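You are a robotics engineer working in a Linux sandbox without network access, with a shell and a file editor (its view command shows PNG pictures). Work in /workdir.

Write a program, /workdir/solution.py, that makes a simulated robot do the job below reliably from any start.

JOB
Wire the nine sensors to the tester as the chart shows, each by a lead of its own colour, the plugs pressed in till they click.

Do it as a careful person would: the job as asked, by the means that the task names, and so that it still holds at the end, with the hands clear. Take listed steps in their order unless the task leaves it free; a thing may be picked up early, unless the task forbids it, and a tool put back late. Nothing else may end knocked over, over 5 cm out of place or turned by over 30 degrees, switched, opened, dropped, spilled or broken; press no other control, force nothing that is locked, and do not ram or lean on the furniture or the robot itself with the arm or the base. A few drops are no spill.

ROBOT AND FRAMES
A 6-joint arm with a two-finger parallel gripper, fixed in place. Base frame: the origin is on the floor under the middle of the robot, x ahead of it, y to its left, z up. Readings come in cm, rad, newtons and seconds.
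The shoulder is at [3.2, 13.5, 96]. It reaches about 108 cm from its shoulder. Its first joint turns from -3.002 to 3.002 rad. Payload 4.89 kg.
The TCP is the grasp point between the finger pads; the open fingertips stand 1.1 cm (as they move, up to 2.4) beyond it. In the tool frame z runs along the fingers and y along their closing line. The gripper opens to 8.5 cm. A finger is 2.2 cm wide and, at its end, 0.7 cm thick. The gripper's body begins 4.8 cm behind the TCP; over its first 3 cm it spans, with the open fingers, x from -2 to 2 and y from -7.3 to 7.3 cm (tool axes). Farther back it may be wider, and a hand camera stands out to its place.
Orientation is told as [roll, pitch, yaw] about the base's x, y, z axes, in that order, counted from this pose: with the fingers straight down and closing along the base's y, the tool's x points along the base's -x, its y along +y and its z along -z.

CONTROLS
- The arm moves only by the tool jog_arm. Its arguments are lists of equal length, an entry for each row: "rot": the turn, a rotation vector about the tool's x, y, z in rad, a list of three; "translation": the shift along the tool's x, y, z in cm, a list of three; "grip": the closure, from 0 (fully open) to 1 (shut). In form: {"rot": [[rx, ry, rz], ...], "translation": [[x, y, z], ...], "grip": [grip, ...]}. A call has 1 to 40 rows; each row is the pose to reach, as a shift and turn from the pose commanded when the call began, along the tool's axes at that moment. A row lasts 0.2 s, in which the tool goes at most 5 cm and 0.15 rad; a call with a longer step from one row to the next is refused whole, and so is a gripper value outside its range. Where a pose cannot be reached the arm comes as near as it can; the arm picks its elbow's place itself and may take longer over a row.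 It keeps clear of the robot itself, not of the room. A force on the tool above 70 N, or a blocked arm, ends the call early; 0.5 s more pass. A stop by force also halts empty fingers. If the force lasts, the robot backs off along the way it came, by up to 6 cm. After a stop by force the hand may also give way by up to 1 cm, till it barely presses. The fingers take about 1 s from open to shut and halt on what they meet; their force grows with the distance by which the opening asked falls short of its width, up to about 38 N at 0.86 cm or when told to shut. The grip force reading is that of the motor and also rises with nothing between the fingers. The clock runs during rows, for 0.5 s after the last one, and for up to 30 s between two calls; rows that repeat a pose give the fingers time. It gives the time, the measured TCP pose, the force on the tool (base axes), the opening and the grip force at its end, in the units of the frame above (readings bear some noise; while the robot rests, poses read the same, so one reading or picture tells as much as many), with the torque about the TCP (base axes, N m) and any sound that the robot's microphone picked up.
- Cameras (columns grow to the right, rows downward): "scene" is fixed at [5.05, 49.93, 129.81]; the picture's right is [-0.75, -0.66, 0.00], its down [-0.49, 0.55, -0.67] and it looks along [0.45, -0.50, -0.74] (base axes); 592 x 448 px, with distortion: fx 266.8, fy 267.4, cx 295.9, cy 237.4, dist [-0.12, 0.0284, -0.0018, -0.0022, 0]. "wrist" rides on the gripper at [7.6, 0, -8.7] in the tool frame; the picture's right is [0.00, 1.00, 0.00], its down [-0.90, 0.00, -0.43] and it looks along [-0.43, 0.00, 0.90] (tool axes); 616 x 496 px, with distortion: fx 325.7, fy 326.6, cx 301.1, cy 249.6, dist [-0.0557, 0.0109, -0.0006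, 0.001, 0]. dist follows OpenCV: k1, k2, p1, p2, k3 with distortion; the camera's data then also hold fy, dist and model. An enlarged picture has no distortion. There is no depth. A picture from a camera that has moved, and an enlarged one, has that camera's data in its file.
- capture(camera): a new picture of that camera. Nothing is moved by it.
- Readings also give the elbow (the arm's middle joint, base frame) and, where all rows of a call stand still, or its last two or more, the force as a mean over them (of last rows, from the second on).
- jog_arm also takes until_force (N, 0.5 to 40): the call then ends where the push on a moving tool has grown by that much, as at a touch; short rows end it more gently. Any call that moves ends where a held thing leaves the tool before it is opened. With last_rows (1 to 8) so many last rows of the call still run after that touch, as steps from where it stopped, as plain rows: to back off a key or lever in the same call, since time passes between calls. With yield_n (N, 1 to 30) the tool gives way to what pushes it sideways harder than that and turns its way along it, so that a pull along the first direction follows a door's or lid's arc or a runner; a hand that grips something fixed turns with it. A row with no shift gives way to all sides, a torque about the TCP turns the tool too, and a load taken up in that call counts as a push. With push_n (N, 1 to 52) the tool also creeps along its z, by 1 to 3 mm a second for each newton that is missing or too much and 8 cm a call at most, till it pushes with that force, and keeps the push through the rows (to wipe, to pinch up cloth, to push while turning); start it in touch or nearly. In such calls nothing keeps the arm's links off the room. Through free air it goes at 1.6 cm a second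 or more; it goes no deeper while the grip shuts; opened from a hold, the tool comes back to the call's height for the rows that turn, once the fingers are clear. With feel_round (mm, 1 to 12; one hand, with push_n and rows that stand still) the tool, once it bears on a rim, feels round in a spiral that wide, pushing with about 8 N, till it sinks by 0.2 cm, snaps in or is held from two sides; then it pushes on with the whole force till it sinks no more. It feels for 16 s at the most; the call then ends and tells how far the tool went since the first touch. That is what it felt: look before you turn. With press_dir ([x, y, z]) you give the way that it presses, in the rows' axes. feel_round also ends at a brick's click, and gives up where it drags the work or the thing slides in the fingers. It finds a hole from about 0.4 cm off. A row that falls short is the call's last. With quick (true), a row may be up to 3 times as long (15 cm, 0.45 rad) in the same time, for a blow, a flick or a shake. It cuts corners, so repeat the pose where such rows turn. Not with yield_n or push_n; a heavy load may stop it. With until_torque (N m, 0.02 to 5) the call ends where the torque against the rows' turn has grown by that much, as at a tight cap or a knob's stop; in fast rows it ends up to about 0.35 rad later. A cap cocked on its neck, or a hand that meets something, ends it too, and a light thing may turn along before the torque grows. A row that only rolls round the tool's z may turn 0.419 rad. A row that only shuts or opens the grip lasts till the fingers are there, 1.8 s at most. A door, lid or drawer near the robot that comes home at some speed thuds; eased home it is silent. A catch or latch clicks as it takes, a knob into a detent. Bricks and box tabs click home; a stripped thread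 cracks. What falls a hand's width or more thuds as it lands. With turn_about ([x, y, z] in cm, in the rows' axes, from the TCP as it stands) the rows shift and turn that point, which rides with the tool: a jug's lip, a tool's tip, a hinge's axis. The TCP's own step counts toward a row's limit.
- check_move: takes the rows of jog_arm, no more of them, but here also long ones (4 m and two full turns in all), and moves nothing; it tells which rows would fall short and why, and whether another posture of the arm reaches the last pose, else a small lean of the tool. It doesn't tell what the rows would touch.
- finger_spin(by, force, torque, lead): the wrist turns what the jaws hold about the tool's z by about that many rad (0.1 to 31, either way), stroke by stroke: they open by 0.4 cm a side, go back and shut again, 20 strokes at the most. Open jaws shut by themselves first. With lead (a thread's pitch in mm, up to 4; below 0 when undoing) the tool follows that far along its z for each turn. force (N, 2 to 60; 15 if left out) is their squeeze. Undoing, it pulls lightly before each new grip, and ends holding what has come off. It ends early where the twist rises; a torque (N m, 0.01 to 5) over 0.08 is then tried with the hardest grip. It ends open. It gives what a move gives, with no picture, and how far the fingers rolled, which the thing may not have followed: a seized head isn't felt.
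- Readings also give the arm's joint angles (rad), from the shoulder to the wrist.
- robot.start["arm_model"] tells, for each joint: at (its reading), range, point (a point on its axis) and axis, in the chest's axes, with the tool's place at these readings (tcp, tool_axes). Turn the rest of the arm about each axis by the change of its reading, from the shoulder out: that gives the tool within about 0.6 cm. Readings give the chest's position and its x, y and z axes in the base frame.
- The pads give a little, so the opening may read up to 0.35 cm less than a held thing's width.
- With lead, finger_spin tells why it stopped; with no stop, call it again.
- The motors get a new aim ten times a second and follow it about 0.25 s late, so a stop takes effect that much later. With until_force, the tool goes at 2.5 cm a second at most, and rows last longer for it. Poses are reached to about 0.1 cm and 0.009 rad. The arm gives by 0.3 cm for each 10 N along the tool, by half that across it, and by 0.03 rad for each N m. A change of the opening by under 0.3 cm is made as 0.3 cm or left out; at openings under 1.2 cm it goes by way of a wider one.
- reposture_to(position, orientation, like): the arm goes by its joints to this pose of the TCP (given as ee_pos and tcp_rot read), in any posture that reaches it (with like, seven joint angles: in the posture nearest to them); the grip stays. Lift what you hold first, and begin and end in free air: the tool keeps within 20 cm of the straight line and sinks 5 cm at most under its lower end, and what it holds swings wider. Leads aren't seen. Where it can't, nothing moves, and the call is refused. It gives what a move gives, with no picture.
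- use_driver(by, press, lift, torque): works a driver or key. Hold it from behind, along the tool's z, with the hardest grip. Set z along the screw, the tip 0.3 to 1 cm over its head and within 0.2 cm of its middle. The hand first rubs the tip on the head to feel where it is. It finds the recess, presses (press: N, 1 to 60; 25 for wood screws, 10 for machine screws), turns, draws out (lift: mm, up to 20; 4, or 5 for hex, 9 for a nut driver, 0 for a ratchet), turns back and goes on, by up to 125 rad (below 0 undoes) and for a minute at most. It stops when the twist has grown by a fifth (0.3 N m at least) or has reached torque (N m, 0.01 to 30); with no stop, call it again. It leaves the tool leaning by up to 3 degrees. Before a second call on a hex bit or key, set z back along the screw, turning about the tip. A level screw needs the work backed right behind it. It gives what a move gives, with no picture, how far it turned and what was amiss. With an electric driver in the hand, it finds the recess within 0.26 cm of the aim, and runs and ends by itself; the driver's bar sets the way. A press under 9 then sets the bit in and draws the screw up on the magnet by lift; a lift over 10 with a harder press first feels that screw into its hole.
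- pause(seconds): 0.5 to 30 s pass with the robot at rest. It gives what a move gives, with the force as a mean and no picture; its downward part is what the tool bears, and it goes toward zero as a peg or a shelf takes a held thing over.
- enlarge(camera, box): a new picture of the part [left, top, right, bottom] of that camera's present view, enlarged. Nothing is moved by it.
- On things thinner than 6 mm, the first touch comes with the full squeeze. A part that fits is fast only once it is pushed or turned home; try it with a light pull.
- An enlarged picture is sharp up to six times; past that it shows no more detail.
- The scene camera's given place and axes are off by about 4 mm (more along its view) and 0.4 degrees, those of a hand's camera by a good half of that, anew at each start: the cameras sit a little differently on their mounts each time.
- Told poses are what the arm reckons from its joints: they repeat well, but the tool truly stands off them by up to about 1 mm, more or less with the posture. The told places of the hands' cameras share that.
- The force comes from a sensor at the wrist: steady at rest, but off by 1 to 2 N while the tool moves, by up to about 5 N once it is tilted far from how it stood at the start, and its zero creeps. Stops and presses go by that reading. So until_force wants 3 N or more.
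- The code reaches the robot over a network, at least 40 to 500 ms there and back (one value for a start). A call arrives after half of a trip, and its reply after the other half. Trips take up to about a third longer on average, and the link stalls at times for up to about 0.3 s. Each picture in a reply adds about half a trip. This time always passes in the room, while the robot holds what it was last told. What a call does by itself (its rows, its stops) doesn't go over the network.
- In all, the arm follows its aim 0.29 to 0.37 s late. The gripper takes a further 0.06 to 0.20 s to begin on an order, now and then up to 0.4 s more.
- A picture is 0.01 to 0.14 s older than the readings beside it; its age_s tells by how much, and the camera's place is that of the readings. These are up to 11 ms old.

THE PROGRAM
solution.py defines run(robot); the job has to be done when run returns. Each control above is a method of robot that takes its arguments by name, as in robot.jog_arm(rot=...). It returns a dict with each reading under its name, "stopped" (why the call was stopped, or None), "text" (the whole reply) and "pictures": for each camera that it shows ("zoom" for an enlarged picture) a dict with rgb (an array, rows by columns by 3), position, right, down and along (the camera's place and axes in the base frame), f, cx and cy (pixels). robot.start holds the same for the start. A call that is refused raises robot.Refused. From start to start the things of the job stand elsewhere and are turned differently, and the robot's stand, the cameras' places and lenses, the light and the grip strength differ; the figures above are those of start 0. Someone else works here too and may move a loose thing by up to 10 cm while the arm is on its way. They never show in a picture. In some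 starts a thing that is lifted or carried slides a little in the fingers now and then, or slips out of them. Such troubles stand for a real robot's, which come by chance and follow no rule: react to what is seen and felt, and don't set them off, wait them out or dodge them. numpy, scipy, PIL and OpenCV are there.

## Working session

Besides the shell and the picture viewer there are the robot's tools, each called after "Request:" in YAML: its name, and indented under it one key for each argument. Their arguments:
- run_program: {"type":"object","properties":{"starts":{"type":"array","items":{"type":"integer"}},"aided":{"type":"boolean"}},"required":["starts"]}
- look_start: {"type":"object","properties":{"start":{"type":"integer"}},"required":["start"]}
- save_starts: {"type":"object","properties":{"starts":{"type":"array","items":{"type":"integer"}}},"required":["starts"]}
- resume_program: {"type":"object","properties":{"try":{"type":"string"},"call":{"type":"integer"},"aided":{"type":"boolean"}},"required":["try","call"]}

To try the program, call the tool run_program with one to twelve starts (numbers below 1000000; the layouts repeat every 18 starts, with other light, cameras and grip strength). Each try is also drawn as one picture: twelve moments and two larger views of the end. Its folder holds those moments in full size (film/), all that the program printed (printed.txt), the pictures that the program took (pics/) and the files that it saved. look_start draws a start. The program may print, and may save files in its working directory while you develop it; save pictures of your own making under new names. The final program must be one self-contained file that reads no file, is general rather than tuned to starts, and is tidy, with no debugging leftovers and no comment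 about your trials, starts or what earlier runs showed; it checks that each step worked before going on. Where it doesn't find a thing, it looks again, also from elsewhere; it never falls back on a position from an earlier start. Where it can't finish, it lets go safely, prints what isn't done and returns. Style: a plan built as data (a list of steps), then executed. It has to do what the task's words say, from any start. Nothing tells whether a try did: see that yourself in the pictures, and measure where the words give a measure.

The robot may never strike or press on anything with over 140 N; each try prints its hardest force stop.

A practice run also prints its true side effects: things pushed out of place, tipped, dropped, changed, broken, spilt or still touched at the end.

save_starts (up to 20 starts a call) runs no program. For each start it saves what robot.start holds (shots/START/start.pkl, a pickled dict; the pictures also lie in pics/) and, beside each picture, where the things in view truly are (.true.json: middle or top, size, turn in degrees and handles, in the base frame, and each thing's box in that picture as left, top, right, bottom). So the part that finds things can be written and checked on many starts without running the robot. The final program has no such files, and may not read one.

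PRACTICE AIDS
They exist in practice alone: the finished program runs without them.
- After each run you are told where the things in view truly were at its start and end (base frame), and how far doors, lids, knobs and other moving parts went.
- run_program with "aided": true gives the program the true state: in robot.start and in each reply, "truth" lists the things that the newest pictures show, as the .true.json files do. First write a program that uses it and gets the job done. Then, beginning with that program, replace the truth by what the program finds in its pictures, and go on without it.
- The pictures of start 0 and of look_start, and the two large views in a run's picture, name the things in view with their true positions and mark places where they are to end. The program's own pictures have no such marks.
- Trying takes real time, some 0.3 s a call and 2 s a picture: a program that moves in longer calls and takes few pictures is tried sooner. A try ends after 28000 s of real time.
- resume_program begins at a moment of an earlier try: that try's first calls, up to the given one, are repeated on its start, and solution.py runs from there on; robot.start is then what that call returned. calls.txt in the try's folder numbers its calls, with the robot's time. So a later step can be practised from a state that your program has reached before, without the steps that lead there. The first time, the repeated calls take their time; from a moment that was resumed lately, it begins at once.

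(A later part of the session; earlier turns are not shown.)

```bash
cd /workdir && cat src/f_arm.py src/g_cell.py src/h_choose.py
```

```text
# ---------------------------------------------------------------- the arm

class Linkage:
    """Where the arm's wrist and elbow are for a pose of the tool, in the posture that it starts in."""

    def __init__(self, reading):
        model = reading["arm_model"]
        point = np.array(model["point"]) + reading["chest position"]
        side = np.array(model["axis"][1])
        self.base = point[0]
        self.wrist_offset = (point[5] - point[0]) @ side
        self.upper_arm = np.linalg.norm(np.cross(point[3] - point[1], side))
        self.forearm = np.linalg.norm(np.cross(point[4] - point[3], side))
        self.wrist_link = abs((point[6] - point[5]) @ model["axis"][5])
        self.tool_link = abs((np.add(model["tcp"], reading["chest position"]) - point[5]) @ model["axis"][6])
        self.spin_limit = model["range"][6][1]

    def bearing(self, wrist):
        """The way the arm points when its wrist is at a place."""
        radius = np.linalg.norm((wrist - self.base)[:2])
        return yaw_of(wrist - self.base) - np.arcsin(min(self.wrist_offset / radius, 1.0))

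    def solve(self, pose):
        """(points along the wrist and forearm, angle of the last joint), or None if out of reach."""
        position, axes = pose
        wrist = position - self.tool_link * axes[:, 2]
        side = np.cross(UP, heading(self.bearing(wrist)))
        if np.linalg.norm((wrist - self.base)[:2]) < self.wrist_offset + 14 or abs(side @ axes[:, 2]) > 0.95:
            return None
        back = unit(np.cross(side, axes[:, 2]))
        bend = wrist + self.wrist_link * back
        end = bend - self.wrist_offset * side
        span = np.linalg.norm(end - self.base)
        spin = -np.arctan2(back @ axes[:, 1], back @ axes[:, 0])
        if not 22 < span < self.upper_arm + self.forearm - 1.0 or abs(spin) > self.spin_limit - 0.12:
            return None
        along = (end - self.base) / span
        share = (span ** 2 + self.upper_arm ** 2 - self.forearm ** 2) / (2 * span)
        elbow = self.base + share * along + np.sqrt(self.upper_arm ** 2 - share ** 2) * np.cross(along, side)
        return np.array([wrist, (wrist + bend) / 2, bend, (bend + end) / 2, end, (3 * end + elbow) / 4]), spin

    def angles(self, pose):
        """Yaw, pitch and roll, with the yaw counted on from the arm's bearing so that it never wraps."""
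        roll, pitch, yaw = Rotation.from_matrix(pose[1] @ TOOL_DOWN).as_euler("xyz")
        middle = self.bearing(pose[0] - self.tool_link * pose[1][:, 2])
        return np.array([middle + wrap(yaw - middle), pitch, roll])

    def rows(self, poses, step=4.5, swing=0.13, eased=False):
        """Poses from just after the first through the others, at most step and swing apart.

        Eased rows change their speed slowly, so that a hanging lead does not swing."""
        states = [np.concatenate([pose[0], self.angles(pose)]) for pose in poses]
        rows = states[:1]
        for start, goal in zip(states, states[1:]):
            count = max(np.linalg.norm((goal - start)[:3]) / step, np.linalg.norm((goal - start)[3:]) / swing, 1)
            rows += list(np.linspace(start, goal, int(np.ceil(count)) + 1)[1:])
        for span in (4, 5) if eased else ():
            padded = np.pad(rows, ((span - 1, span - 1), (0, 0)), "edge")
            rows = np.lib.stride_tricks.sliding_window_view(padded, span, axis=0).mean(-1)
        return [(row[:3], tool_axes(*row[3:])) for row in rows[1:]]


class Arm:
    """The robot's controls, in base-frame poses."""

    def __init__(self, robot):
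        self.robot = robot
        self.linkage = Linkage(robot.start)
        self.mount = np.zeros(6)
        self.balance = white_balance(robot.start["pictures"]["wrist"]["rgb"])
        self.clicked = False
        self.note(robot.start)
        self.aim = self.pose
        self.opening = min(self.width, FULL_OPENING)

    def note(self, reading):
        self.reading = reading
        roll, pitch, yaw = reading["tcp_rot"]
        self.pose = np.array(reading["ee_pos"], float), tool_axes(yaw, pitch, roll)
        self.force = np.array(reading["ft_force"], float)
        self.width = reading["width"]
        self.clicked |= any(sound in str(reading.get("heard")) for sound in ("snap", "click"))

    def jog(self, poses, **options):
        """One call with a row for each pose. Tells whether it got to the last one."""
        position, axes = self.aim
        grip = float(np.clip(1 - self.opening / FULL_OPENING, 0, 1))
        self.note(self.robot.jog_arm(rot=[turn_between(axes, r).tolist() for _, r in poses],
                                     translation=[((p - position) @ axes).tolist() for p, _ in poses],
                                     grip=[grip] * len(poses), **options))
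        lag, twist = self.pose[0] - poses[-1][0], turn_between(poses[-1][1], self.pose[1])
        arrived = not self.reading["stopped"] and "out of reach" not in self.reading["text"]
        if not arrived or np.linalg.norm(lag) > 1.0 + 0.05 * np.linalg.norm(self.force):
            self.aim = self.pose
        elif np.linalg.norm(poses[-1][0] - position) > 3:
            self.aim = (poses[-1][0] + np.clip(lag / 3, -0.3, 0.3),
                        poses[-1][1] @ turn(np.clip(twist / 3, -0.008, 0.008)))
        else:
            self.aim = poses[-1]
        return arrived

    def move(self, *goals, step=4.5, swing=0.13, eased=False, **options):
        """Go through the poses on straight lines. Tells whether it got to the last one."""
        poses = self.linkage.rows((self.aim, *goals), step, swing, eased)
        return all(self.jog(poses[k:k + 40], **options) for k in range(0, len(poses), 40))

    def shift(self, offset, **options):
        return self.move((self.aim[0] + offset, self.aim[1]), **options)

    def set_opening(self, opening):
        self.opening = opening
        self.jog([self.aim])

    def look(self):
        return View(self.robot.capture(camera="wrist")["pictures"]["wrist"], self.mount, self.balance)

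    def look_closely(self, point, size=200):
        """An enlarged wrist picture about a point."""
        start = self.robot.start
        roll, pitch, yaw = start["tcp_rot"]
        in_tool = (point - self.pose[0]) @ self.pose[1]
        middle = View(start["pictures"]["wrist"]).pixel(start["ee_pos"] + tool_axes(yaw, pitch, roll) @ in_tool)
        half = np.array([0.5, 0.4]) * size
        box = [int(edge) for edge in (*(middle - half), *(middle + half))]
        return View(self.robot.enlarge(camera="wrist", box=box)["pictures"]["zoom"], self.mount, self.balance)


# ---------------------------------------------------------------- what is where

CELL = 0.15            # the bench map's grain
ROW_BOX = {"sensor": np.array([[-2.5, -21.0, -7.0], [2.5, 21.0, -4.0]]),
           "tester": np.array([[-3.3, -20.0, -7.0], [3.3, 20.0, 0.0]])}
SENSORS_BOX = np.array([[-1.3, -17.3, -7.0], [1.3, 17.3, 0.0]])
ARCHES_BOX = np.array([[-1.0, -20.0, 0.0], [12.0, 20.0, 14.0]])     # where the cables of wired leads may stand
LINK_RADII = np.array([5.8, 4.5, 5.8, 4.5, 5.8, 4.5])


def hand_spheres(opening):
    """The hand as spheres (x, y, z, radius) in the tool frame: its finger ends, and the rest."""
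    ends, rest = [], []
    for side in (-1, 1):
        ends += [(x, side * (opening / 2 + 0.35), z, 0.35) for x in (-0.8, 0, 0.8) for z in (2.1, 1.3, 0.5)]
        ends += [(0, side * (opening / 2 + 0.7), z, 0.7) for z in (1.2, 0.3, -0.6)]
        rest += [(0, side * y, z, r) for y, z, r in ((opening / 2 + 1.6, -2.4, 1.5), (opening / 4 + 3.6, -4.6, 1.4),
                                                     (5.4, -7.0, 1.3), (1.8, -5.5, 2.0), (2.2, -8.0, 2.0))]
        rest += [(x, side * 0.9, z, 0.6) for x, z in ((-4.95, -8.45), (-4.95, -11.5), (8.4, -8.6), (7.0, -9.3))]
        rest += [(x, side * 1.5, -10.2, 1.0) for x in (-2.5, 2.5)]
    rest += [(0, 0, -6.8, 2.0), (8.2, 0, -10, 1.6), (5.3, 0, -11.3, 1.0)]
    rest += [(0, 0, z, 3.9) for z in (-12.5, -15, -17.5, -20)]
    return np.array(ends), np.array(rest)


def box_distance(points, box):
    out = np.maximum(box[0] - points, points - box[1])
    return np.linalg.norm(np.maximum(out, 0), axis=-1) + np.minimum(out.max(-1), 0)


@dataclass
class Lead:
    """A loose lead, seen from one plug. curl is how far its cable turns to the left."""
    plug: Plug
    mate: Plug | None
    cable: np.ndarray
    curl: float

    @property
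    def plugs(self):
        return [self.plug] + [self.mate] * (self.mate is not None)


class Bench:
    """The rack, the chart, the plugs that are in, and a map of the loose leads."""

    def __init__(self, linkage, rows, chart):
        self.linkage, self.rows, self.chart = linkage, rows, chart
        self.frame = rows["sensor"]
        self.seated = {}      # for each socket with a plug, the pose of the hand that pressed it in
        self.loose = []
        self.mishaps = []     # places where something did not work
        self.corner = np.array([-36.0, -66.0])
        back, left = np.meshgrid(np.arange(-36, 34, CELL), np.arange(-66, 66, CELL), indexing="ij")
        self.ground = self.place(back, left, 0.3)
        self.paint = np.zeros(back.shape, np.uint8)
        self.top = np.zeros(back.shape, np.uint8)

    def place(self, back, left, height):
        """The point that far behind and left of the middle sensor, and that high above the bench."""
        local = np.broadcast_arrays(back, left, height + BENCH_Z - self.frame.middle[2])
        return self.frame.middle + np.stack(local, -1) @ self.frame.axes.T

    def socket(self, end):
        """The mouth of a socket, named by its row and its index."""
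        return self.rows[end[0]].socket(end[1])

    def cells(self, points):
        index = np.round((self.frame.local(points)[..., :2] - self.corner) / CELL).astype(int)
        return tuple(np.moveaxis(np.clip(index, 0, np.array(self.top.shape) - 1), -1, 0))

    def distance(self, points):
        """From each point to the nearest thing that stands on the bench."""
        sheet = (points - self.chart.origin) @ self.chart.axes
        gaps = [box_distance(row.local(points), ROW_BOX[kind]) for kind, row in self.rows.items()]
        gaps += [box_distance(self.frame.local(points), SENSORS_BOX), box_distance(sheet, CHART_BOX)]
        mouths = np.reshape([self.socket(end) for end in self.seated], (-1, 3))
        plugs = box_distance(points[..., None, :] - mouths, np.outer([0, 4.2], UP)) - 0.8
        return np.min(gaps + [plugs.min(-1, initial=99)], 0)

    def clearance(self, pose, opening, fingers=True, arches=False):
        """The least gap between the robot and the bench or what stands on it; negative if out of reach."""
        links = self.linkage.solve(pose)
        if links is None:
            return -99.0
        ends, rest = hand_spheres(opening)
        spheres = np.vstack([ends, rest]) if fingers else rest
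        points = np.vstack([pose[0] + spheres[:, :3] @ pose[1].T, links[0]])
        gaps = np.minimum(self.distance(points), points[:, 2] - BENCH_Z)
        if arches and self.seated:
            gaps = np.minimum(gaps, box_distance(self.frame.local(points), ARCHES_BOX))
        return float(np.min(gaps - np.concatenate([spheres[:, 3], LINK_RADII])))

    def in_sight(self, view, points):
        """Which points on the bench a view shows steeply, and not behind the fingers, rack or chart."""
        slope = (view.position - points) / (view.position - points)[..., 2:]
        seen = above_fingers(view, points) & (np.linalg.norm(slope, axis=-1) < 1.45)
        for height in (0, 3, 6, 9, 12) if self.seated else (0, 3, 6):
            back, left, _ = np.moveaxis(self.frame.local(points + height * slope), -1, 0)
            seen &= (back < -1.6) | (np.abs(left) > 18)
        sheet, eye = (points - self.chart.origin) @ self.chart.axes, (view.position - self.chart.origin) @ self.chart.axes
        across = eye[0] + (sheet[..., 0] - eye[0]) * eye[2] / np.maximum(eye[2] - sheet[..., 2], 1e-3)
        return seen & ((sheet[..., 2] > 0) | (np.abs(across) > CHART_BOX[1, 0]))

    def update(self, view):
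        """Replace what is known of the part of the bench that a view shows."""
        seen = self.in_sight(view, self.ground)
        pixels = view.pixel(self.ground[seen])
        green = np.zeros_like(self.top)
        green[seen] = sample(view.tint("green"), pixels) > 0.3
        known = cv2.findNonZero(self.top | cv2.morphologyEx(green, cv2.MORPH_OPEN, disc(5)))
        if known is not None:
            cv2.fillConvexPoly(self.top, cv2.convexHull(known), 1)
        red, yellow, blue = (sample(view.tint(colour), pixels) for colour in COLOURS)
        # A thin red cable blurs into the green and then looks brownish.
        self.paint[seen] = np.select([red > np.maximum(yellow - 0.4, -0.12), yellow > 0.25, blue > 0.1], [1, 2, 3])
        fresh = lying_plugs(view, self.in_sight)
        self.loose = fresh + [old for old in self.loose
                              if not self.in_sight(view, np.array([old.tip, old.tail])).all()
                              and all(np.linalg.norm(old.centre - new.centre) > 1.2 for new in fresh)]

    def trace(self, plug):
        """Follow a loose plug's cable on the map."""
        paint = cv2.GaussianBlur(np.float32(self.paint == COLOURS.index(plug.colour) + 1), (0, 0), 1.2)
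        kin = [other for other in self.loose if other.colour == plug.colour and other is not plug]
        bends = np.linspace(-0.7, 0.7, 15)
        points, yaw, curl = [plug.tail], yaw_of(-plug.way), 0.0
        while len(points) < 2.2 * CABLE:
            for other in kin if len(points) > 1.5 * CABLE else ():
                if np.linalg.norm(other.tail - points[-1]) < 1.2:
                    return Lead(plug, other, np.array(points), curl)
            ahead = points[-1] + np.array([np.outer([0.4, 0.8, 1.2], heading(yaw + bend)) for bend in bends])
            score = paint[self.cells(ahead)].mean(1) * (1 - 0.6 * bends ** 2)
            if score.max() < 0.08:
                break
            yaw, curl = yaw + bends[score.argmax()], curl + bends[score.argmax()]
            points.append(points[-1] + 0.5 * heading(yaw))
        return Lead(plug, None, np.array(points), curl)

    def without(self, lead):
        """The map's paint with a lead taken away."""
        paint = self.paint.copy()
        for points, width in [(lead.cable, 1.3)] + [([plug.tail, plug.tip], 3.0) for plug in lead.plugs]:
            line = np.int32(self.cells(np.array(points))[::-1]).T
            cv2.polylines(paint, [line.copy()], False, 0, int(width / CELL))
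        return paint

    def take(self, lead):
        self.paint = self.without(lead)
        self.loose = [plug for plug in self.loose if all(plug is not end for end in lead.plugs)]

    def setback(self, place):
        """A cost that steers a new attempt away from what failed before."""
        return sum(3.0 for mishap in self.mishaps if np.linalg.norm((mishap - place)[:2]) < 2.5)

    def within_reach(self, pose):
        """The pose, drawn toward the bench's front as far as the arm needs."""
        poses = ((pose[0] - step * self.frame.axes[:, 0], pose[1]) for step in np.arange(0, 45, 1.5))
        return next((p for p in poses if self.linkage.solve(p)), pose)

    def room(self, paint):
        """For each cell, the distance to the nearest lead or edge."""
        return cv2.distanceTransform(np.uint8((self.top > 0) & (paint == 0)), cv2.DIST_L2, 5) * CELL

    def route(self, start, goal, opening):
        """Poses that lead from start to goal well clear of everything."""
        ways = [[goal]]
        for inward, rise in itertools.product((1.0, 0.85), (0, 5, 10, 16, 24)):
            level = max(start[0][2], goal[0][2]) + rise
            ways.append([(np.array([*(inward * p[:2]), level]), axes) for p, axes in (start, goal)] + [goal])
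        for arches in (True, False):
            ends = [min(2.5, *(self.clearance(pose, opening, arches=a) for pose in (start, goal))) for a in (False, arches)]
            for way in ways:
                if all(self.clearance(pose, opening, arches=a) >= max(wanted, -20) - 0.15
                       for pose in self.linkage.rows([start, *way], 3, 0.2) for a, wanted in zip((False, arches), ends)):
                    return way
        raise Trouble("no free way for the arm")


# ---------------------------------------------------------------- choices

CAMERA = np.array([7.6, 0.0, -8.7])
SIGHT = unit([-0.12, 0.0, 1.0])      # the middle of the wrist picture's part that the fingers leave free
GRASP_OPENING = 2.6
HANG = 26.3                          # from a held plug's centre down to the tip of the hanging one
LOOP = 6.0                           # and how far behind the upright hand it hangs
RELAY_COST = 5.0                     # of having to lay a lead out anew before it can be plugged in
VARIANT = dict(lay=15, press=15, hand=1)


@dataclass
class Grasp:
    """How the hand stands to a lying plug, in degrees.

    It leans back over the cable, so that a quarter turn about the fingers sets the plug upright."""
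    lean: float
    roll: float
    skew: float
    cost: float = 0.0

    @property
    def can_press(self):
        return self.lean >= 45 and abs(self.roll) <= 6

    def pose(self, plug):
        lean, roll, skew = np.radians([self.lean, self.roll, self.skew])
        cable = heading(yaw_of(-plug.way) + skew)
        axes = turn(roll * cable) @ tool_axes(yaw_of(cable), lean)
        # The pads end short of the plug's shoulder, or they would land on the socket before it does.
        tips = np.array([*plug.centre[:2], BENCH_Z]) + np.clip(PAD_CORNER[0] * np.cos(lean) - 0.8, -0.25, 0) * cable
        corners = np.array([[PAD_CORNER[0], 0, 0], [0, GRASP_OPENING / 2 + FINGER, 0]]) @ axes.T
        return tips + (0.22 - 0.4 * abs(roll) + np.abs(corners[:, 2]).sum()) * UP - PAD_CORNER[2] * axes[:, 2], axes


@dataclass
class Choice:
    """A lead for a sensor. The lane leads from the sensor to where the lead's free plug is to lie."""
    cost: float
    lead: Lead
    grasp: Grasp
    lane: np.ndarray


def raised(pose, height):
    return pose[0] + height * UP, pose[1]


def viewpoint(target, distance, yaw, pitch):
    axes = tool_axes(yaw, pitch)
    return target - axes @ (CAMERA + distance * SIGHT), axes


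def upright_pose(held, tip, yaw):
    """The pose that sets a held plug upright with its tip at a place; the cable leaves toward yaw."""
    axes = tool_axes(yaw, held.lean - np.pi / 2)
    return tip - axes @ held.tip, axes


def hanging_pose(bench, held, place, height, yaw):
    """The pose in which a lead, held at that height above the bench, hangs over a place."""
    middle = bench.linkage.bearing(place - LOOP * heading(yaw))
    yaw = np.clip(yaw, middle - 2.7, middle + 2.7)
    centre = np.array([*place[:2], BENCH_Z + height]) - LOOP * heading(yaw)
    return bench.within_reach((centre - tool_axes(yaw) @ held.centre, tool_axes(yaw)))


def choose_grasp(bench, plug, wished_lean=60):
    """The best way to grasp a loose plug, or None."""
    grasps = [Grasp(lean, roll, skew) for lean in (*range(wished_lean, 44, -5), *range(30, -46, -15))
              for roll in (0, 6, -6, 12, -12, 18, -18) for skew in (0, 8, -8, 16, -16)]
    for grasp in grasps:
        grasp.cost = 0.14 * (wished_lean - grasp.lean) if grasp.can_press else RELAY_COST + 0.02 * abs(grasp.lean - 15)
        grasp.cost += 0.25 * abs(grasp.roll) + 0.08 * abs(grasp.skew)
    others = [other for other in bench.loose if 1.0 < np.linalg.norm(other.centre - plug.centre) < 20]
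    spheres = np.vstack(hand_spheres(GRASP_OPENING))
    best = None
    for grasp in sorted(grasps, key=lambda grasp: grasp.cost):
        if best and best.cost <= grasp.cost:
            break
        pose = grasp.pose(plug)
        points = pose[0] + spheres[:, :3] @ pose[1].T
        if not bench.linkage.solve(raised(pose, 2)) or np.min(bench.distance(points) - spheres[:, 3]) < 0.1:
            continue
        gap = min(bench.clearance(bench.within_reach(raised(pose, rise)), GRASP_OPENING, fingers=False)
                  for rise in (0, 4, 8))
        crowd = [box_distance((points - o.centre) @ o.axes, [-HALF_BODY, HALF_BODY]) - spheres[:, 3] for o in others]
        grasp.cost += 2 * max(0.0, 1.4 - gap) + 25 * max(0.0, 0.2 - np.min(crowd, initial=1.0))
        if gap > 0.6 and (best is None or grasp.cost < best.cost):
            best = grasp
    return best


def choose_yaw(bench, held, socket, wish):
    """The way the cable is to leave the hand while it presses a held plug into a socket."""
    stubs = np.reshape([bench.socket(end) + height * UP for end in bench.seated for height in (3.8, 5.3)], (-1, 3))
    spheres = np.vstack(hand_spheres(GRASP_OPENING))
    options = []
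    for yaw in bench.frame.yaw + np.radians(np.arange(-172.5, 173, 7.5)):
        pose = upright_pose(held, socket - PIN * UP, yaw)
        gap = min(bench.clearance(raised(pose, rise), GRASP_OPENING, fingers=False) for rise in (0, 6))
        if gap > 0.4:
            points = pose[0] + spheres[:, :3] @ pose[1].T
            near = np.min(np.linalg.norm(stubs[:, None] - points, axis=2) - spheres[:, 3], initial=9)
            options.append((abs(wrap(yaw - wish)) + 2 * max(0.0, 1.5 - near) + max(0.0, 2.0 - gap), yaw))
    if not options:
        raise Trouble("there is no room for the hand at the socket")
    say("  yaw", np.degrees(min(options)[1] - bench.frame.yaw), "wish", np.degrees(wish - bench.frame.yaw), "cost", min(options)[0])
    return bench.linkage.angles(upright_pose(held, socket, min(options)[1]))[0]


def choose_lane(bench, sensor, room, curl):
    """(cost, lane) for a lead at a sensor.

    The cable's curl should keep it off the sensors, and the lane is best on the tester socket's side."""
    options = []
    for side, slant in itertools.product((-1, 1), (26, 30, 34, 38, 42)):
        way = heading(bench.frame.yaw + side * np.radians(90 + slant))
        track = room[bench.cells(bench.frame.socket(sensor) + np.outer(np.arange(14, 29), way))]
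        cost = np.mean(np.maximum(0, 5.0 - track) ** 2) + 0.05 * abs(slant - 34)
        cost += 3 * (side * curl * VARIANT["hand"] > 0) + 1.5 * (side * (sensor - bench.chart.wiring[sensor]) < 0)
        options.append((cost + bench.setback(bench.frame.socket(sensor) + 20 * way), way))
    return min(options, key=lambda option: option[0])


def choose_lead(bench, sensor):
    """The best choice among the loose leads of a sensor's colour, or None."""
    choices = []
    for plug in bench.loose:
        if plug.colour == ROW_COLOURS["sensor"][sensor] and (grasp := choose_grasp(bench, plug)):
            lead = bench.trace(plug)
            cost, lane = choose_lane(bench, sensor, bench.room(bench.without(lead)), lead.curl * grasp.can_press)
            back, left, _ = bench.frame.local(lead.cable).T
            in_the_way = np.mean((back < -5) & (np.abs(left) < 32))
            covered = np.sum(~np.isin(bench.paint[bench.cells(lead.cable)], (0, COLOURS.index(plug.colour) + 1)))
            cost += grasp.cost + bench.setback(plug.centre) + 2 * (lead.mate is None) + 3 * min(covered, 2)
            choices.append(Choice(cost - 4 * in_the_way + 0.1 * back.mean(), lead, grasp, lane))
    return min(choices, key=lambda choice: choice.cost, default=None)


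def choose_spot(bench, near):
    """A free place in front of the sensors for a plug, and the way for its cable to lie from there."""
    room, options = bench.room(bench.paint), []
    for left, side in itertools.product(range(-36, 37, 3), (-1, 1)):
        place, way = bench.place(-11.5, left, HALF_BODY[0]), heading(bench.frame.yaw + side * np.radians(98))
        track = room[bench.cells(place + np.outer(np.arange(-4, 22), way))]
        cost = np.mean(np.maximum(0, 5.0 - track) ** 2) + 0.02 * np.linalg.norm(place + 16 * way - near)
        options.append((cost + 0.04 * abs(left + 8 * side) + bench.setback(place), place, way))
    return min(options, key=lambda option: option[0])[1:]


def choose_order(bench):
    """The sensors in the order that costs least.

    The tester's plugs grow as one run, so that the hand can always lean over empty sockets there."""
    sensor_of = {socket: sensor for sensor, socket in bench.chart.wiring.items()}

    def extended(run, socket):
        cost, order, state = run
        state = copy.copy(state)
        choice = choose_lead(state, sensor_of[socket])
        if choice:
            state.take(choice.lead)
        state.seated = state.seated | {("sensor", sensor_of[socket]): None, ("tester", socket): None}
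        return cost + (choice.cost if choice else 30 - len(order)), order + [sensor_of[socket]], state

    runs = [(0.0, [], bench)] * 10
    for size in range(1, 10):
        runs = [min(extended(runs[first + 1], first), extended(runs[first], first + size - 1), key=lambda run: run[0])
                for first in range(10 - size)]
    return runs[0][1]
```

```bash
cd /workdir && cat src/e_plugs.py dev/env.py dev/tail.py dev/say.py dev/build.sh dev/brief.py
```

```text
# ---------------------------------------------------------------- plugs

FINGER_ROW = 0.03      # the fingers hide the wrist picture below this slope from its axis


@dataclass
class Plug:
    """A plug's body: z points to the pin, y along the line on which fingers close on it."""
    colour: str
    centre: np.ndarray
    axes: np.ndarray

    @property
    def way(self):
        return self.axes[:, 2]

    @property
    def tip(self):
        return self.centre + (HALF_BODY[2] + PIN) * self.way

    @property
    def tail(self):
        return self.centre - (HALF_BODY[2] + BOOT) * self.way

    @property
    def lean(self):
        """In the tool's frame: 0 if it lies across the fingers, a right angle if it points along them."""
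        return float(np.arctan2(self.way[2], self.way[0]))

    def carried(self, pose):
        """The plug, given in the tool's frame, in the base frame."""
        return Plug(self.colour, pose[0] + pose[1] @ self.centre, pose[1] @ self.axes)

    def seen_from(self, pose):
        """The plug, given in the base frame, in the tool's frame."""
        return Plug(self.colour, (self.centre - pose[0]) @ pose[1], pose[1].T @ self.axes)


def level_plug(colour, centre, way):
    """A plug with its y level."""
    side = unit(np.cross(way, UP + [1e-6, 0, 0]))
    return Plug(colour, np.asarray(centre, float), np.stack([np.cross(side, way), side, way], 1))


def above_fingers(view, points, margin=25):
    c = (points - view.position) @ view.axes
    return view.shows(points, margin) & (c[..., 1] < FINGER_ROW * c[..., 2])


def directions(dips):
    return np.array([np.cos(dip) * heading(yaw) - np.sin(dip) * UP for dip in dips
                     for yaw in np.linspace(-np.pi, np.pi, max(4, int(48 * np.cos(dip))), endpoint=False)])


def thick_places(views, colour, heights):
    """Points at these heights where every view shows something of the colour as thick as a plug."""
    places = None
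    for view in views:
        depth = cv2.distanceTransform((view.tint(colour) > 0.2).astype(np.uint8), cv2.DIST_L2, 5)
        if places is None:
            pixels = np.argwhere(depth > 2.5)[:, ::-1]
            places = np.vstack([view.at_height(pixels, height) for height in heights])
        away = (places - view.position) @ view.axes[:, 2]
        places = places[view.sample(depth, places) * away / view.focal[0] > 0.5]
    grain = np.array([0.2, 0.2, 0.01])
    return np.unique(np.round(places / grain), axis=0) * grain


def likeness(view, colour, places, ways):
    """How much a view looks like a plug at each place, pointing each way: a body, a black boot, a bare pin."""
    light, green = view.rgb.max(2), view.tint("green") > 0.25
    dark = np.clip(1.4 - 2.2 * light / (np.median(light[green]) if green.any() else 150), 0, 1)
    member = np.clip(view.tint(colour) / 0.2 - 0.5, 0, 1)
    sides = unit(np.cross(ways, (places - view.position)[:, None]))

    def probe(image, along, across):
        return view.sample(image, np.array([places[:, None] + a * ways + b * sides for a in along for b in across]))

    body = probe(member, (-1.2, -0.6, 0, 0.6, 1.2), (-0.5, 0.5)).mean(0)
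    boot = probe(dark * (1 - member), (-1.8, -2.0, -2.2), (0,))
    cord = probe(member, (-2.8,), (-0.1, 0.1)).max(0)
    pin = probe(np.maximum(member, dark), (1.9, 2.3, 2.8), (-0.4, 0, 0.4)).mean(0)
    flanks = probe(np.maximum(member, dark), (-2.1,), (-0.75, 0.75)).mean(0)
    beside = probe(member, (-0.8, 0.8), (-1.1, 1.1)).mean(0)
    score = 2 * body + (boot.max(0) + boot.mean(0)) / 2 + 0.4 * cord - 0.6 * pin - 0.4 * flanks - 0.4 * beside
    return score * (body > 0.75) * (boot.max(0) > 0.3)


def spot_plugs(views, colour, places, ways):
    """The plugs at any of the places."""
    if not len(places):
        return []
    score = np.vstack([np.mean([likeness(view, colour, some, ways) for view in views], 0)
                       for some in np.array_split(places, 1 + len(places) * len(ways) // 50000)])
    found = []
    while score.max() > 2.0:
        at, way = np.unravel_index(score.argmax(), score.shape)
        found.append(level_plug(colour, places[at], ways[way]))
        score[np.all(np.abs((places - places[at]) @ found[-1].axes) < [2.0, 1.2, 2.2], 1)] = 0
    return found


def plug_parts():
    """Points on the plug's convex parts, from the cable to the pin."""
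    def rings(*profile):
        return np.vstack([radius * directions([0])[::2] + z * UP for radius, z in profile])

    ball = directions(np.radians(np.arange(-84, 90, 12)))[1::2]
    end = HALF_BODY[2]
    return {"cable": rings((0.2, -end - BOOT - 0.6), (0.2, -end - BOOT)),
            "boot": rings((0.283, -end - BOOT), (0.387, -end)),
            "body": np.copysign([0.47, 0.47, end - BODY_ROUNDING], ball) + BODY_ROUNDING * ball,
            "pin": rings((0.25, end), (0.25, end + PIN - 0.25), (0.13, end + PIN))}


PLUG_PARTS = plug_parts()


def outline(view, plug, names):
    """Points, in the plug's frame, on the visible outline of these parts, and its normals in the picture."""
    eye = (view.position - plug.centre) @ plug.way
    points, normals, nearer = [], [], []
    for name, part in sorted(PLUG_PARTS.items(), key=lambda item: max(eye - item[1][:, 2].max(), item[1][:, 2].min() - eye)):
        pixels = view.pixel(plug.centre + part @ plug.axes.T).astype(np.float32)
        hull = cv2.convexHull(pixels, returnPoints=False).ravel()
        if name in names:
            loop = np.append(hull, hull[0])
            sides = np.diff(pixels[loop], axis=0)
            lengths = np.append(0, np.cumsum(np.linalg.norm(sides, axis=1)))
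            marks = np.arange(1.0, lengths[-1], 2.0)
            rim = np.stack([np.interp(marks, lengths, column[loop]) for column in (*part.T, *pixels.T)], 1)
            free = np.array([all(cv2.pointPolygonTest(cover, tuple(pixel), True) < -2.0 for cover in nearer)
                             for pixel in rim[:, 3:]], bool)
            points.append(rim[free, :3])
            normals.append(unit(sides[np.searchsorted(lengths, marks[free]) - 1])[:, ::-1] * [1, -1])
        nearer.append(pixels[hull])
    return np.vstack(points), np.vstack(normals)


def outline_edges(view, plug, reach, gripped=False):
    """Outline points, their normals, and the pixels of the picture's edges within reach of them.

    A wide search finds where the body's colour ends; a narrow one the steepest change."""
    wide = reach > 0.15
    points, normals = outline(view, plug, ("body",) if wide else ("cable", "boot", "body"))
    usable = points[:, 2] > -HALF_BODY[2] - BOOT - 0.01
    if gripped:
        usable &= np.abs(points[:, 2]) > HALF_BODY[2] - BODY_ROUNDING
    points, normals = points[usable], normals[usable]
    steps = np.linspace(-1, 1, 41) * max(reach * view.scale(plug.centre), 2.0)
    base = view.pixel(plug.centre + points @ plug.axes.T)
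    profile = sample(view.smooth, base[:, None] + normals[:, None] * steps[:, None])
    if wide:
        middle = (profile[:, :6].mean(1) + profile[:, -6:].mean(1)) / 2
        member = tint(profile, plug.colour) > np.clip(tint(middle, plug.colour), 0.05, 0.3)[:, None]
        edge = np.argmax(np.cumsum(2.0 * member - 1, 1), 1)
        good = member.any(1)
    else:
        change = np.linalg.norm(np.diff(ndimage.gaussian_filter1d(profile, 0.6 / (steps[1] - steps[0]), 1), axis=1), axis=2)
        edge = change.argmax(1)
        good = change.max(1) > 2.5 * (steps[1] - steps[0])
    good &= (edge > 0) & (edge < len(steps) - 2)
    pixels = base + normals * (steps[edge] + (steps[1] - steps[0]) / 2)[:, None]
    return points[good], normals[good], pixels[good], len(points)


def fit_plug(views, plug, slack, reaches=(0.7, 0.4, 0.2, 0.15, 0.1), gripped=False):
    """Fit a plug to its outline in the views; also gives the share of the outline that matches.

    slack is how far the plug may be off along and about its own axes."""
    def moved(x):
        return Plug(plug.colour, plug.centre + plug.axes @ x[:3], plug.axes @ turn(x[3:]))

    def misses(x):
        body = moved(x)
        return np.concatenate([np.sum((pixels - view.pixel(body.centre + points @ body.axes.T)) * normals, 1) / view.scale(plug.centre)
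                               for view, (points, normals, pixels, _) in zip(views, edges)])

    x, stiffness = np.zeros(6), np.diag(np.asarray(slack, float) ** -2)
    for reach in reaches:
        edges = [outline_edges(view, moved(x), reach, gripped) for view in views]
        for _ in range(4):
            gaps = misses(x)
            slopes = np.stack([(misses(x + 1e-4 * e) - gaps) / 1e-4 for e in np.eye(6)], 1)
            weighted = slopes.T / (1 + (gaps / (reach / 4)) ** 2) / (reach / 2) ** 2
            x = x - np.linalg.solve(weighted @ slopes + stiffness, weighted @ gaps + stiffness @ x)
    return moved(x), np.sum(np.abs(misses(x)) < 0.6 * reaches[-1]) / max(sum(e[3] for e in edges), 1)


FLAT_SLACK = (0.02, 2.0, 2.0, 1.0, 0.01, 0.01)
LOOSE_SLACK = (2.0, 2.0, 2.0, 1.0, 1.0, 0.5)


def lying_plugs(view, in_sight):
    """The plugs that lie flat on the bench. in_sight tells which places count."""
    found = []
    green = (view.tint("green") > 0.25).astype(np.float32)
    for colour in COLOURS:
        places = thick_places([view], colour, [BENCH_Z + HALF_BODY[0]])
        on_bench = view.sample(green, places[:, None] + 2.5 * directions([0])).mean(1) > 0.2
        for plug in spot_plugs([view], colour, places[on_bench & in_sight(view, places)], directions([0])):
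            plug, match = fit_plug([view], plug, FLAT_SLACK)
            found += [plug] * bool(match > 0.5)
    return found


def plugs_in_space(views, colour, heights, dips, allowed):
    """The plugs of a colour that all the views show, however they lie, best match first."""
    places = thick_places(views, colour, heights)
    fits = []
    for plug in spot_plugs(views, colour, places[allowed(places)], directions(dips)):
        rolled = [Plug(colour, plug.centre, plug.axes @ turn(roll * UP)) for roll in (0, 0.5, -0.5)]
        fits.append(max((fit_plug(views, start, LOOSE_SLACK) for start in rolled), key=lambda fit: fit[1]))
    say("  fits", [(plug.centre, round(match, 2)) for plug, match in fits])
    return [plug for plug, match in sorted(fits, key=lambda fit: -fit[1]) if match > 0.6]


def gripped_plug(view, pose, guess, roll):
    """Where the plug sits between the fingers, in the tool's frame, or None if it is not seen clearly."""
    best, best_match = None, 0.85
    for shift, swing in itertools.product((0, -0.8, 0.8, -1.5, 1.5), (0, 0.2, -0.2, 0.4, -0.4)):
        axes = turn([0, np.pi / 2 - guess.lean - swing, 0]) @ turn(roll * UP)
        plug = Plug(guess.colour, guess.centre * [1, 0, 1] + shift * axes[:, 2], axes).carried(pose)
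        plug, _ = fit_plug([view], plug, (0.01, 0.1, 1.0, 0.01, 0.01, 0.01), (0.5, 0.25), gripped=True)
        plug, match = fit_plug([view], plug, (9, 9, 9, 0.02, 9, 0.01), (0.15, 0.1, 0.06, 0.04), gripped=True)
        if match > best_match:
            best, best_match = plug.seen_from(pose), match
        if match > 0.95:
            break
    say("  held", best and (best.centre, round(np.degrees(best.lean), 1).item()), best_match)
    return best


import pickle,time,glob,json,sys,os
exec(''.join(open(f).read() for f in sorted(glob.glob('/workdir/src/*.py'))))
np.set_printoptions(precision=2,suppress=True,linewidth=200)
sys.path.insert(0,'/workdir/dev')
from mont import mont
def pic(f):
    p=json.load(open(f[:-4]+'.json')); p['rgb']=cv2.imread(f)[...,::-1].copy(); return p
def log(d):
    out=[]; f=open(d+'/log.pkl','rb')
    while True:
        try: out.append(pickle.load(f))
        except Exception: return out
def wrists(d,mount=np.zeros(6)):
    P=[pic(f) for f in sorted(glob.glob(d+'/pics/*_wrist.png'))]
    b=white_balance(P[0]['rgb']); return [View(p,mount,b) for p in P[1:]]
def bgr(v): return np.ascontiguousarray(np.clip(v.rgb,0,255).astype(np.uint8)[...,::-1])
def ip(p): return tuple(int(round(x)) for x in p)
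def drawplug(im,v,p,col=(255,255,255),k=1):
    C=np.array(list(itertools.product((-1,1),repeat=3)))*HALF_BODY
    q=v.pixel(p.centre+C@p.axes.T)*k+(k-1)/2
    for i in range(8):
        for b in (1,2,4):
            if not i&b: cv2.line(im,ip(q[i]),ip(q[i|b]),col,1,cv2.LINE_AA)
    cv2.line(im,ip(v.pixel(p.centre)*k),ip(v.pixel(p.tip)*k),(255,0,255),1)
say=print
def offline_bench(k):
    V=wrists(f'/workdir/runs/006_start{k}')
    rows,mount=adjust(V,find_rows(V[0]))
    st=pickle.load(open(f'/workdir/shots/{k}/start.pkl','rb'))
    b=Bench(Linkage(st),rows,read_chart(V[4],rows['tester']))
    for v in V[:1]+V[5:]: b.update(v)
    return b,V
def run_pics(d):
    """call number -> picture file"""
    files=sorted(glob.glob(d+'/pics/*.png'),key=lambda f:int(os.path.basename(f).split('_')[0]))[2:]
    ns=[n for n,name,k,o,t in log(d) if name in('capture','enlarge')]
    return dict(zip(ns,files))
def run_cal(d):
    f=d+'/cal.pkl'
    f='/workdir/tmp/cal_'+os.path.basename(d)+'.pkl'
    if not os.path.exists(f):
        P=[pic(x) for x in list(run_pics(d).values())[:7]]; b=white_balance(pic(d+'/pics/000_wrist.png')['rgb'])
        V=[View(p,np.zeros(6),b) for p in P]
        rows,mount=adjust(V,find_rows(V[0])); pickle.dump(({k:(r.middle,r.yaw) for k,r in rows.items()},mount,b),open(f,'wb'))
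    rows,mount,b=pickle.load(open(f,'rb')); return {k:Row(*r) for k,r in rows.items()},mount,b
def pose_of(o):
    r,p,y=o['tcp_rot']; return np.array(o['ee_pos'],float),tool_axes(y,p,r)
def inhand_set(dirs):
    out=[]
    for d in dirs:
        F=run_pics(d); rows,mount,b=run_cal(d)
        for n,name,k,o,t in log(d):
            if 'ee_pos' in o: pose=pose_of(o); w=o['width']; pitch=o['tcp_rot'][1]
            if name=='enlarge' and k['camera']=='wrist' and 1.2<w<1.6:
                c=pose[0]+pose[1]@[-0.5,0,2.3]
                T=[x for x in o['truth'] if 'plug' in x['name'] and np.linalg.norm(x['centre']-c)<1.5]
                if T: out.append(dict(f=F[n],view=View(pic(F[n]),mount,b),pose=pose,colour=T[0]['name'].split()[0],centre=(T[0]['centre']-pose[0])@pose[1],tilt=T[0]['tilt'],pitch=np.degrees(pitch)))
    return out
def draw_map(b):
    im=np.array([[40,40,40],[0,0,255],[0,255,255],[255,80,0]],np.uint8)[b.paint]; im[(b.top>0)&(b.paint==0)]=(60,110,60)
    for p in b.loose:
        L=b.trace(p); line=np.int32(b.cells(L.cable)[::-1]).T.copy()
        cv2.polylines(im,[line],False,(255,255,255) if L.mate else (255,0,255),1)
        cv2.line(im,ip(b.cells(p.tail)[::-1]),ip(b.cells(p.tip)[::-1]),(0,0,0) if (g:=choose_grasp(b,p)) and g.can_press else (255,0,255),2)
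    return im[::-1,::-1]
def load_bench(d):
    z=pickle.load(open(d+'/bench.pkl','rb'))
    b=Bench(Linkage(log(d)[0][3]),{k:Row(*r) for k,r in z['rows'].items()},Chart(*z['chart']))
    b.paint,b.top,b.loose=z['paint'],z['top'],[Plug(*p) for p in z['loose']]
    return b
def calls(d,a,b):
    for n,name,k,o,t in log(d):
        if a<=n<=b and 'ee_pos' in o: print(n,len(k.get('rot',[])),k.get('until_force'),o['ee_pos'],np.degrees(o['tcp_rot']).round(),o['ft_force'],o['width'],o.get('heard') or '',(o['stopped'] or '')[:70],*[v for q,v in o.items() if 'out of reach' in q])
def before(d,n,cam=None,back=0):
    F=run_pics(d); K={m:(name,k.get('camera')) for m,name,k,o,t in log(d)}
    return F[[m for m in F if m<=n and (cam is None or K[m]=={'w':('capture','wrist'),'z':('enlarge','wrist'),'s':('enlarge','scene')}[cam])][-1-back]]
def run(robot):
    import traceback
    robot = _R[0] = Logged(robot)
    job = _J[0] = Job(robot)
    try:
        job.survey()
        order = choose_order(job.bench)
        say("order", [s + 1 for s in order])
        V = [(15, 15, 1), (105, 15, 1), (50, 50, 1), (15, 15, -1), (105, 50, 1)]
        k0 = int(robot.start['ee_pos'][0] * 100)
        for k, s in enumerate(order):
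            VARIANT.update(zip(("lay", "press", "hand"), V[(k + k0) % 5]))
            job.connect(Wire(s, job.bench.chart.wiring[s]))
            job.look_over(job.bench.place(-8, 0, 0))
            snap(job.bench.place(3, 0, 7))
            if _time.time() - robot.t0 > 2700: break
    except Exception:
        say(traceback.format_exc()[-400:])
        job.arm.look()
        snap(job.arm.pose[0])
_R = [None]
_J = [None]
def say(*a):
    r = _R[0]
    with open('say.txt', 'a') as f:
        print('%4d %5.0f %5.0f' % (r.n, _J[0].arm.reading['clock'], _time.time() - r.t0), *[round(float(x), 2) if isinstance(x, (float, np.floating)) else x for x in a], file=f)
def snap(point, size=130):
    v = View(_R[0].start['pictures']['scene'])
    h = np.array([0.5, 0.4]) * size; m = np.clip(v.pixel(point), h + 1, np.array([591, 447]) - h)
    return _R[0].enlarge(camera='scene', box=[int(e) for e in (*(m - h), *(m + h))])
cd /workdir; cat src/*.py dev/log.py dev/say.py dev/${1:-tail}.py > solution.py; python3 dev/lint.py
import sys,re
for d in sys.argv[1:]:
    out='== '+d
    for l in open(d+'/say.txt'):
        w=l.split()
        if len(w)<4 or not w[0].isdigit():
            if 'Error' in l or 'Trouble' in l: out+='\n!! '+l.strip()
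            continue
        t=w[3]
        if t=='WIRE':
            v=re.findall(r': (-?\d+)',l); out+=f"\n[{w[0]}] {w[4]} {','.join(v)} c{w[w.index('curl')+1]} s{w[w.index('side')+1][:-2]}:"
        elif t=='pick':
            g=re.findall(r'(?:lean|roll|skew)=(-?\d+)',l); m=float(w[w.index('match')+1]); out+=f" P({','.join(g)}{'' if m>0.8 else ' m%.1f'%m})"
        elif t=='MATE': out+=' M<%d>(al%.0f fr%.0f t%.0f d%.0f r%.0f)'%(int(w[0]),*[float(w[i]) for i in (5,7,9,11,13)])
        elif t=='held':
            v=re.findall(r'-?\d+\.\d*',l.split('held')[1]); out+=(f' h{float(v[3]):.0f}' if len(v)>3 else ' h-')
        elif t=='yaw': out+=' y%.0f/%.1f'%(float(w[4]),float(w[8]))
        elif t=='push':
            z=float(re.findall(r'\[([-\d\. ]+)\]',l)[0].split()[2]); out+=(' ' if w[4]=='0.3' else '>')+('%.2f'%z).replace('0.','.')+('*' if '] True' in l else '')
        elif t=='FEEL': out+=' F'
        elif t=='RETREAT': out+=' R'
        elif t=='TROUBLE': out+=f" !<{w[0]}>{'_'.join(w[-3:])}"
        elif t=='order': out+=' '+''.join(w[4:])
        elif t=='fits' and w[4]=='[]': out+=' m-'
        elif t.isupper(): out+=' '+' '.join(w[3:])
    print(out+f'  end {w[:3]}')
```

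```bash
cd /workdir && python3 dev/brief.py runs/013_start17 runs/013_start10 runs/013_start11; cat dev/mont.py; ls runs/013_start17 runs/013_start17/film | head -40
```

```text
== runs/013_start17 [5,8,3,9,2,6,7,1,4]
[18] 5-F 15,15,1 c-3.1 s1: P(60,0,0) h60 y15/0.0 h59 h59 -.67>-1.09* M<45>(al8 fr-0 t33 d36 r-11) P(-15,0,0) !<51>plug_lies_badly M<60>(al8 fr-0 t34 d37 r-4) P(-15,0,0) !<66>plug_lies_badly
[87] 5-F 15,15,1 c-5.9 s1: P(60,0,0) h59 y15/0.0 h59 h59 -.83>-1.07* M<114>(al16 fr-3 t-12 d-11 r4) !<115>at_the_plug M<123>(al16 fr-3 t-12 d-9 r6) !<124>at_the_plug
[144] 5-F 15,15,1 c-7.4 s1: P(60,0,0) h59 y15/0.0 h59 h58 -.67>-1.10* M<171>(al9 fr12 t-8 d45 r31) P(50,0,0 m0.7) P(50,0,0 m0.7) h50 y128/0.6 h49 h49 -.52>-1.05*
[198] 8-E 105,15,1 c-3.2 s1: P(60,0,0) h59 y15/0.0 h59 h59 -.93* M<224>(al19 fr-3 t-5 d8 r-0) P(0,0,0) !<230>plug_lies_badly M<239>(al19 fr-3 t-6 d9 r1) P(0,0,0) !<245>plug_lies_badly
[266] 8-E 105,15,1 c0.1 s1: P(60,0,0) h60 y15/0.0 h60 h60 -.85>-1.13* R M<294>(al19 fr5 t9 d3 r3) P(50,0,-8) h49 y-128/0.1 h48 h48 -.46>-1.02*
[319] 3-G 50,50,1 c0.2 s-1: P(60,0,0) h60 y-52/0.0 h59 h59 -.25>-.84>-1.06* M<347>(al18 fr-2 t44 d39 r-13) P(15,0,0 m0.6) P(15,0,0 m0.7) !<355>plug_lies_badly M<364>(al19 fr-2 t29 d16 r-1) P(15,0,0) !<370>plug_lies_badly
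[391] 3-G 50,50,1 c-3.2 s1: P(60,0,0) h60 y60/0.2 h59 h59 -.29>-1.07* M<418>(al12 fr-2 t28 d23 r37) P(-30,0,0) !<424>on_a_plug M<432>(al12 fr-2 t29 d26 r-49) P(-30,0,0) !<438>plug_lies_badly
[459] 3-G 50,50,1 c-1.9 s1: P(60,0,0) !<464>on_a_plug
[470] 3-G 50,50,1 c-0.7 s1: P(60,0,0) !<475>on_a_plug
[481] 3-G 50,50,1 c6.0 s1: P(60,0,0) h59 y68/0.3 h59 h58 -.36>-1.06* M<508>(al17 fr4 t-7 d5 r-0) P(50,0,0) h49 y120/0.1 h48 h49 -.57>-1.08*
[533] 9-H 15,15,-1 c-3.2 s-1: P(60,0,0) h60 y15/0.6 h59 h59 -.60>-1.06* M<560>(al9 fr-4 t27 d17 r40) P(50,6,-16) !<566>on_a_plug M<574>(al9 fr-4 t32 d21 r-44) P(50,6,-8) !<580>on_a_plug
[600] 9-H 15,15,-1 c-6.0 s-1: P(60,0,0) h60 y15/0.6 h59 h59 -.81>-1.13* M<627>(al7 fr-5 t-16 d2 r3) P(0,0,0) !<633>plug_lies_badly M<642>(al7 fr-5 t-11 d-1 r3) P(0,0,0) !<648>plug_lies_badly
[669] 9-H 15,15,-1 c-7.3 s-1: P(60,0,0) h59 y15/0.5 h58 h58 -.66>-1.05* M<696>(al11 fr-3 t-26 d3 r48) P(50,-6,16) h49 y120/1.4 h49 h49 -.64>-1.04*
[721] 2-D 105,50,1 c0.3 s1: P(-45,0,-8 m0.8) P(-45,-12,-8 m0.7) F F F F F F F F F F F F !<748>lead_is_caught F F F F F F F F F m- m-
[792] 2-D 105,50,1 c-1.0 s1: P(60,0,16 m0.6) P(60,-6,16 m0.4) P(-30,0,8 m0.5) !<801>on_a_plug m- m-
[829] 2-D 105,50,1 c-1.2 s1: P(60,0,16 m0.5) P(60,0,16 m0.5) P(55,-6,16 m0.5) !<838>on_a_plug m- m-
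[866] 2-D 105,50,1 c-1.3 s1: P(60,-6,16 m0.6) P(0,-6,16 m0.6) P(-45,0,-16 m0.6) !<875>on_a_plug m- m- m- m- !<911>be_got_at m- m- m- m- !<947>be_got_at m- m- m- m- !<983>be_got_at m- m-
[1011] 2-D 105,50,1 c-1.5 s1: P(50,-6,16 m0.5) P(55,0,-16 m0.6) P(50,0,-16) !<1020>on_a_plug
!! raise Trouble("it did not work in several attempts")
!! <run_path>.Trouble: it did not work in several attempts  end []
== runs/013_start10 [7,2,8,5,3,1,4,9,6]
[18] 7-C 15,15,-1 c3.1 s1: !<19>move_ended_early
[25] 7-C 15,15,-1 c-3.1 s1: P(60,0,0) h60 y15/0.0 h59 h59 -.66>-1.10* M<52>(al8 fr-0 t36 d39 r6) P(-15,0,0) !<58>plug_lies_badly M<67>(al8 fr-0 t36 d38 r-3) P(-15,0,0) !<73>plug_lies_badly
[94] 7-C 15,15,-1 c6.2 s1: P(60,0,0) h59 y15/0.0 h58 h58 -.65>-1.10* M<121>(al19 fr2 t-0 d6 r-5) P(50,0,-8) h49 y-120/0.1 h49 h49 -.53>-.96*
[146] 2-D 105,50,1 c-3.2 s1: P(60,0,0) h59 y52/0.0 h59 h59 -.66>-1.08* M<173>(al19 fr-1 t1 d3 r2) P(50,0,-16) h49 y128/0.3 h49 h49 -.61>-1.00*
[198] 8-E 15,15,1 c-10.0 s1: P(60,0,0) h59 y15/0.0 h60 h60 -.62>-1.08* m- m- !<233>was_not_found m- m- !<249>was_not_found
[269] 8-E 15,15,1 c-3.9 s1: P(60,0,0) h63 y22/0.1 h63 h63 -.60>-1.09* m- m- !<304>was_not_found m- m- !<320>was_not_found
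[340] 8-E 15,15,1 c-0.2 s1: P(60,0,0) h71 y30/0.3 h60 h60 -.78>-1.08* M<367>(al18 fr-1 t28 d33 r-4) P(15,0,0) !<373>plug_lies_badly M<382>(al18 fr-0 t28 d33 r-4) P(15,0,0) !<388>plug_lies_badly
[409] 8-E 15,15,1 c5.9 s1: P(60,0,0) h60 y15/0.0 h60 h60 -.46>-1.05* M<436>(al18 fr2 t25 d-9 r0) P(15,0,0) !<442>plug_lies_badly M<451>(al18 fr2 t28 d-12 r1) P(15,0,0) !<457>plug_lies_badly
!! raise Trouble("it did not work in several attempts")
!! <run_path>.Trouble: it did not work in several attempts  end []
== runs/013_start11 [2,7,8,5,1,3,9,4,6]
[18] 2-D 50,50,1 c3.1 s-1: P(60,0,-16) h59 y-52/0.0 h59 h59 -.56>-1.07* M<45>(al16 fr-4 t42 d25 r-64) P(0,0,0) !<51>plug_lies_badly M<60>(al16 fr-4 t43 d26 r7) P(0,0,0) !<66>plug_lies_badly
[87] 2-D 50,50,1 c-1.1 s-1: P(55,0,-16) h55 y-52/0.0 h54 h54 -.59>-1.06* M<114>(al12 fr1 t151 d46 r-17) P(50,6,-16 m0.7) h50 y98/0.8 h50 h50 -.53>-1.03*
[139] 7-C 15,15,-1 c3.2 s1: P(60,0,0) h60 y15/0.0 h60 h60 -.61>-1.05* M<166>(al13 fr-3 t35 d35 r51) P(-15,0,0) !<172>plug_lies_badly M<181>(al13 fr-3 t35 d37 r-12) P(-15,0,0) !<187>plug_lies_badly
[208] 7-C 15,15,-1 c0.6 s1: P(60,0,0) h59 y15/0.0 h59 h59 -.57>-1.08* M<235>(al14 fr1 t53 d0 r-70) P(15,0,0) !<241>plug_lies_badly M<250>(al14 fr1 t50 d-1 r12) P(15,0,0) !<256>plug_lies_badly
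[277] 7-C 15,15,-1 c1.4 s1: P(60,0,0) h78 y15/0.0 h79 h79 -.68>-1.12* M<304>(al9 fr1 t-170 d32 r1) P(50,0,0) P(50,0,0) P(50,0,0) h- y-120/0.1 F h- h- -1.27>-1.50>-1.77>-2.09 h- -1.25>-2.10>-2.10>-2.14 h- -1.37>-2.10>-2.15>-2.19 h- -1.28>-2.18>-2.20>-2.20 h- -1.34>-2.21>-2.23>-2.23 h- -1.33>-2.23>-2.24>-2.25 h- -1.29>-2.19>-2.22>-2.23 h- -1.34>-2.23>-2.25>-2.26 !<386>did_not_click M<396>(al8 fr1 t175 d1 r-49) P(50,0,0) h- y-90/0.6 h50 h49 -.26>-1.04*
[421] 8-E 105,50,1 c-3.1 s1: P(60,0,0) h59 y52/0.0 h59 h59 -.48>-1.04* M<448>(al19 fr-3 t-12 d0 r5) P(45,6,-16) h45 y8/2.4 h44 h44 -.53>-1.03*
[473] 5-F 15,15,1 c0.2 s-1: P(60,0,0) h59 y-15/0.0 h60 h60 -.49>-1.05* M<500>(al17 fr-2 t42 d14 r5) P(0,0,0) !<506>plug_lies_badly M<515>(al16 fr-2 t42 d17 r-1) P(0,0,0) !<521>plug_lies_badly
[542] 5-F 15,15,1 c0.3 s-1: P(50,0,0) h50 y-15/0.0 h50 h49 -.88>-1.01* M<569>(al11 fr3 t-106 d42 r27) P(50,0,8) !<575>on_a_plug M<583>(al11 fr3 t-113 d42 r24) P(50,0,0) !<589>on_a_plug
[609] 5-F 15,15,1 c-0.1 s1: P(60,0,0) h59 y15/0.0 h59 h59 -.52>-1.09* M<636>(al8 fr3 t33 d-1 r3) P(0,0,0) !<642>plug_lies_badly M<651>(al8 fr3 t33 d-1 r2) P(0,0,0) !<657>plug_lies_badly
[678] 5-F 15,15,1 c0.6 s-1: P(60,0,0) h59 y-15/0.0 h59 h59 -.57>-1.09* R R m- m- m- !<715>was_not_found m- m- m- !<731>was_not_found
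!! raise Trouble("it did not work in several attempts")
!! <run_path>.Trouble: it did not work in several attempts  end []
import sys, cv2, numpy as np
def mont(files,out,cols=3,w=616,h=496):
    ims=[]
    for f in files:
        im=cv2.imread(f) if isinstance(f,str) else f
        s=min(w/im.shape[1],h/im.shape[0])
        im=cv2.resize(im,None,fx=s,fy=s,interpolation=cv2.INTER_AREA if s<1 else cv2.INTER_CUBIC)
        c=np.zeros((h,w,3),np.uint8); c[:min(h,im.shape[0]),:min(w,im.shape[1])]=im[:h,:w]
        if isinstance(f,str): cv2.putText(c,f.split('/')[-1][:-4],(5,16),0,0.5,(255,0,255),1)
        ims.append(c)
    while len(ims)%cols: ims.append(np.zeros((h,w,3),np.uint8))
    cv2.imwrite(out,np.vstack([np.hstack(ims[i:i+cols]) for i in range(0,len(ims),cols)]))
if __name__=='__main__':
    cols=int(sys.argv[1]); w=int(sys.argv[2])
    mont(sys.argv[3:],'/workdir/tmp/m.png',cols,w,int(w*496/616))
runs/013_start17:
calls.txt
film
film.png
log.pkl
pics
printed.txt
say.txt
solution.py

runs/013_start17/film:
00_0s.png
01_77s.png
02_132s.png
03_247s.png
04_390s.png
05_597s.png
06_876s.png
07_1088s.png
08_1338s.png
09_1746s.png
10_2160s.png
11_2535s.png
```

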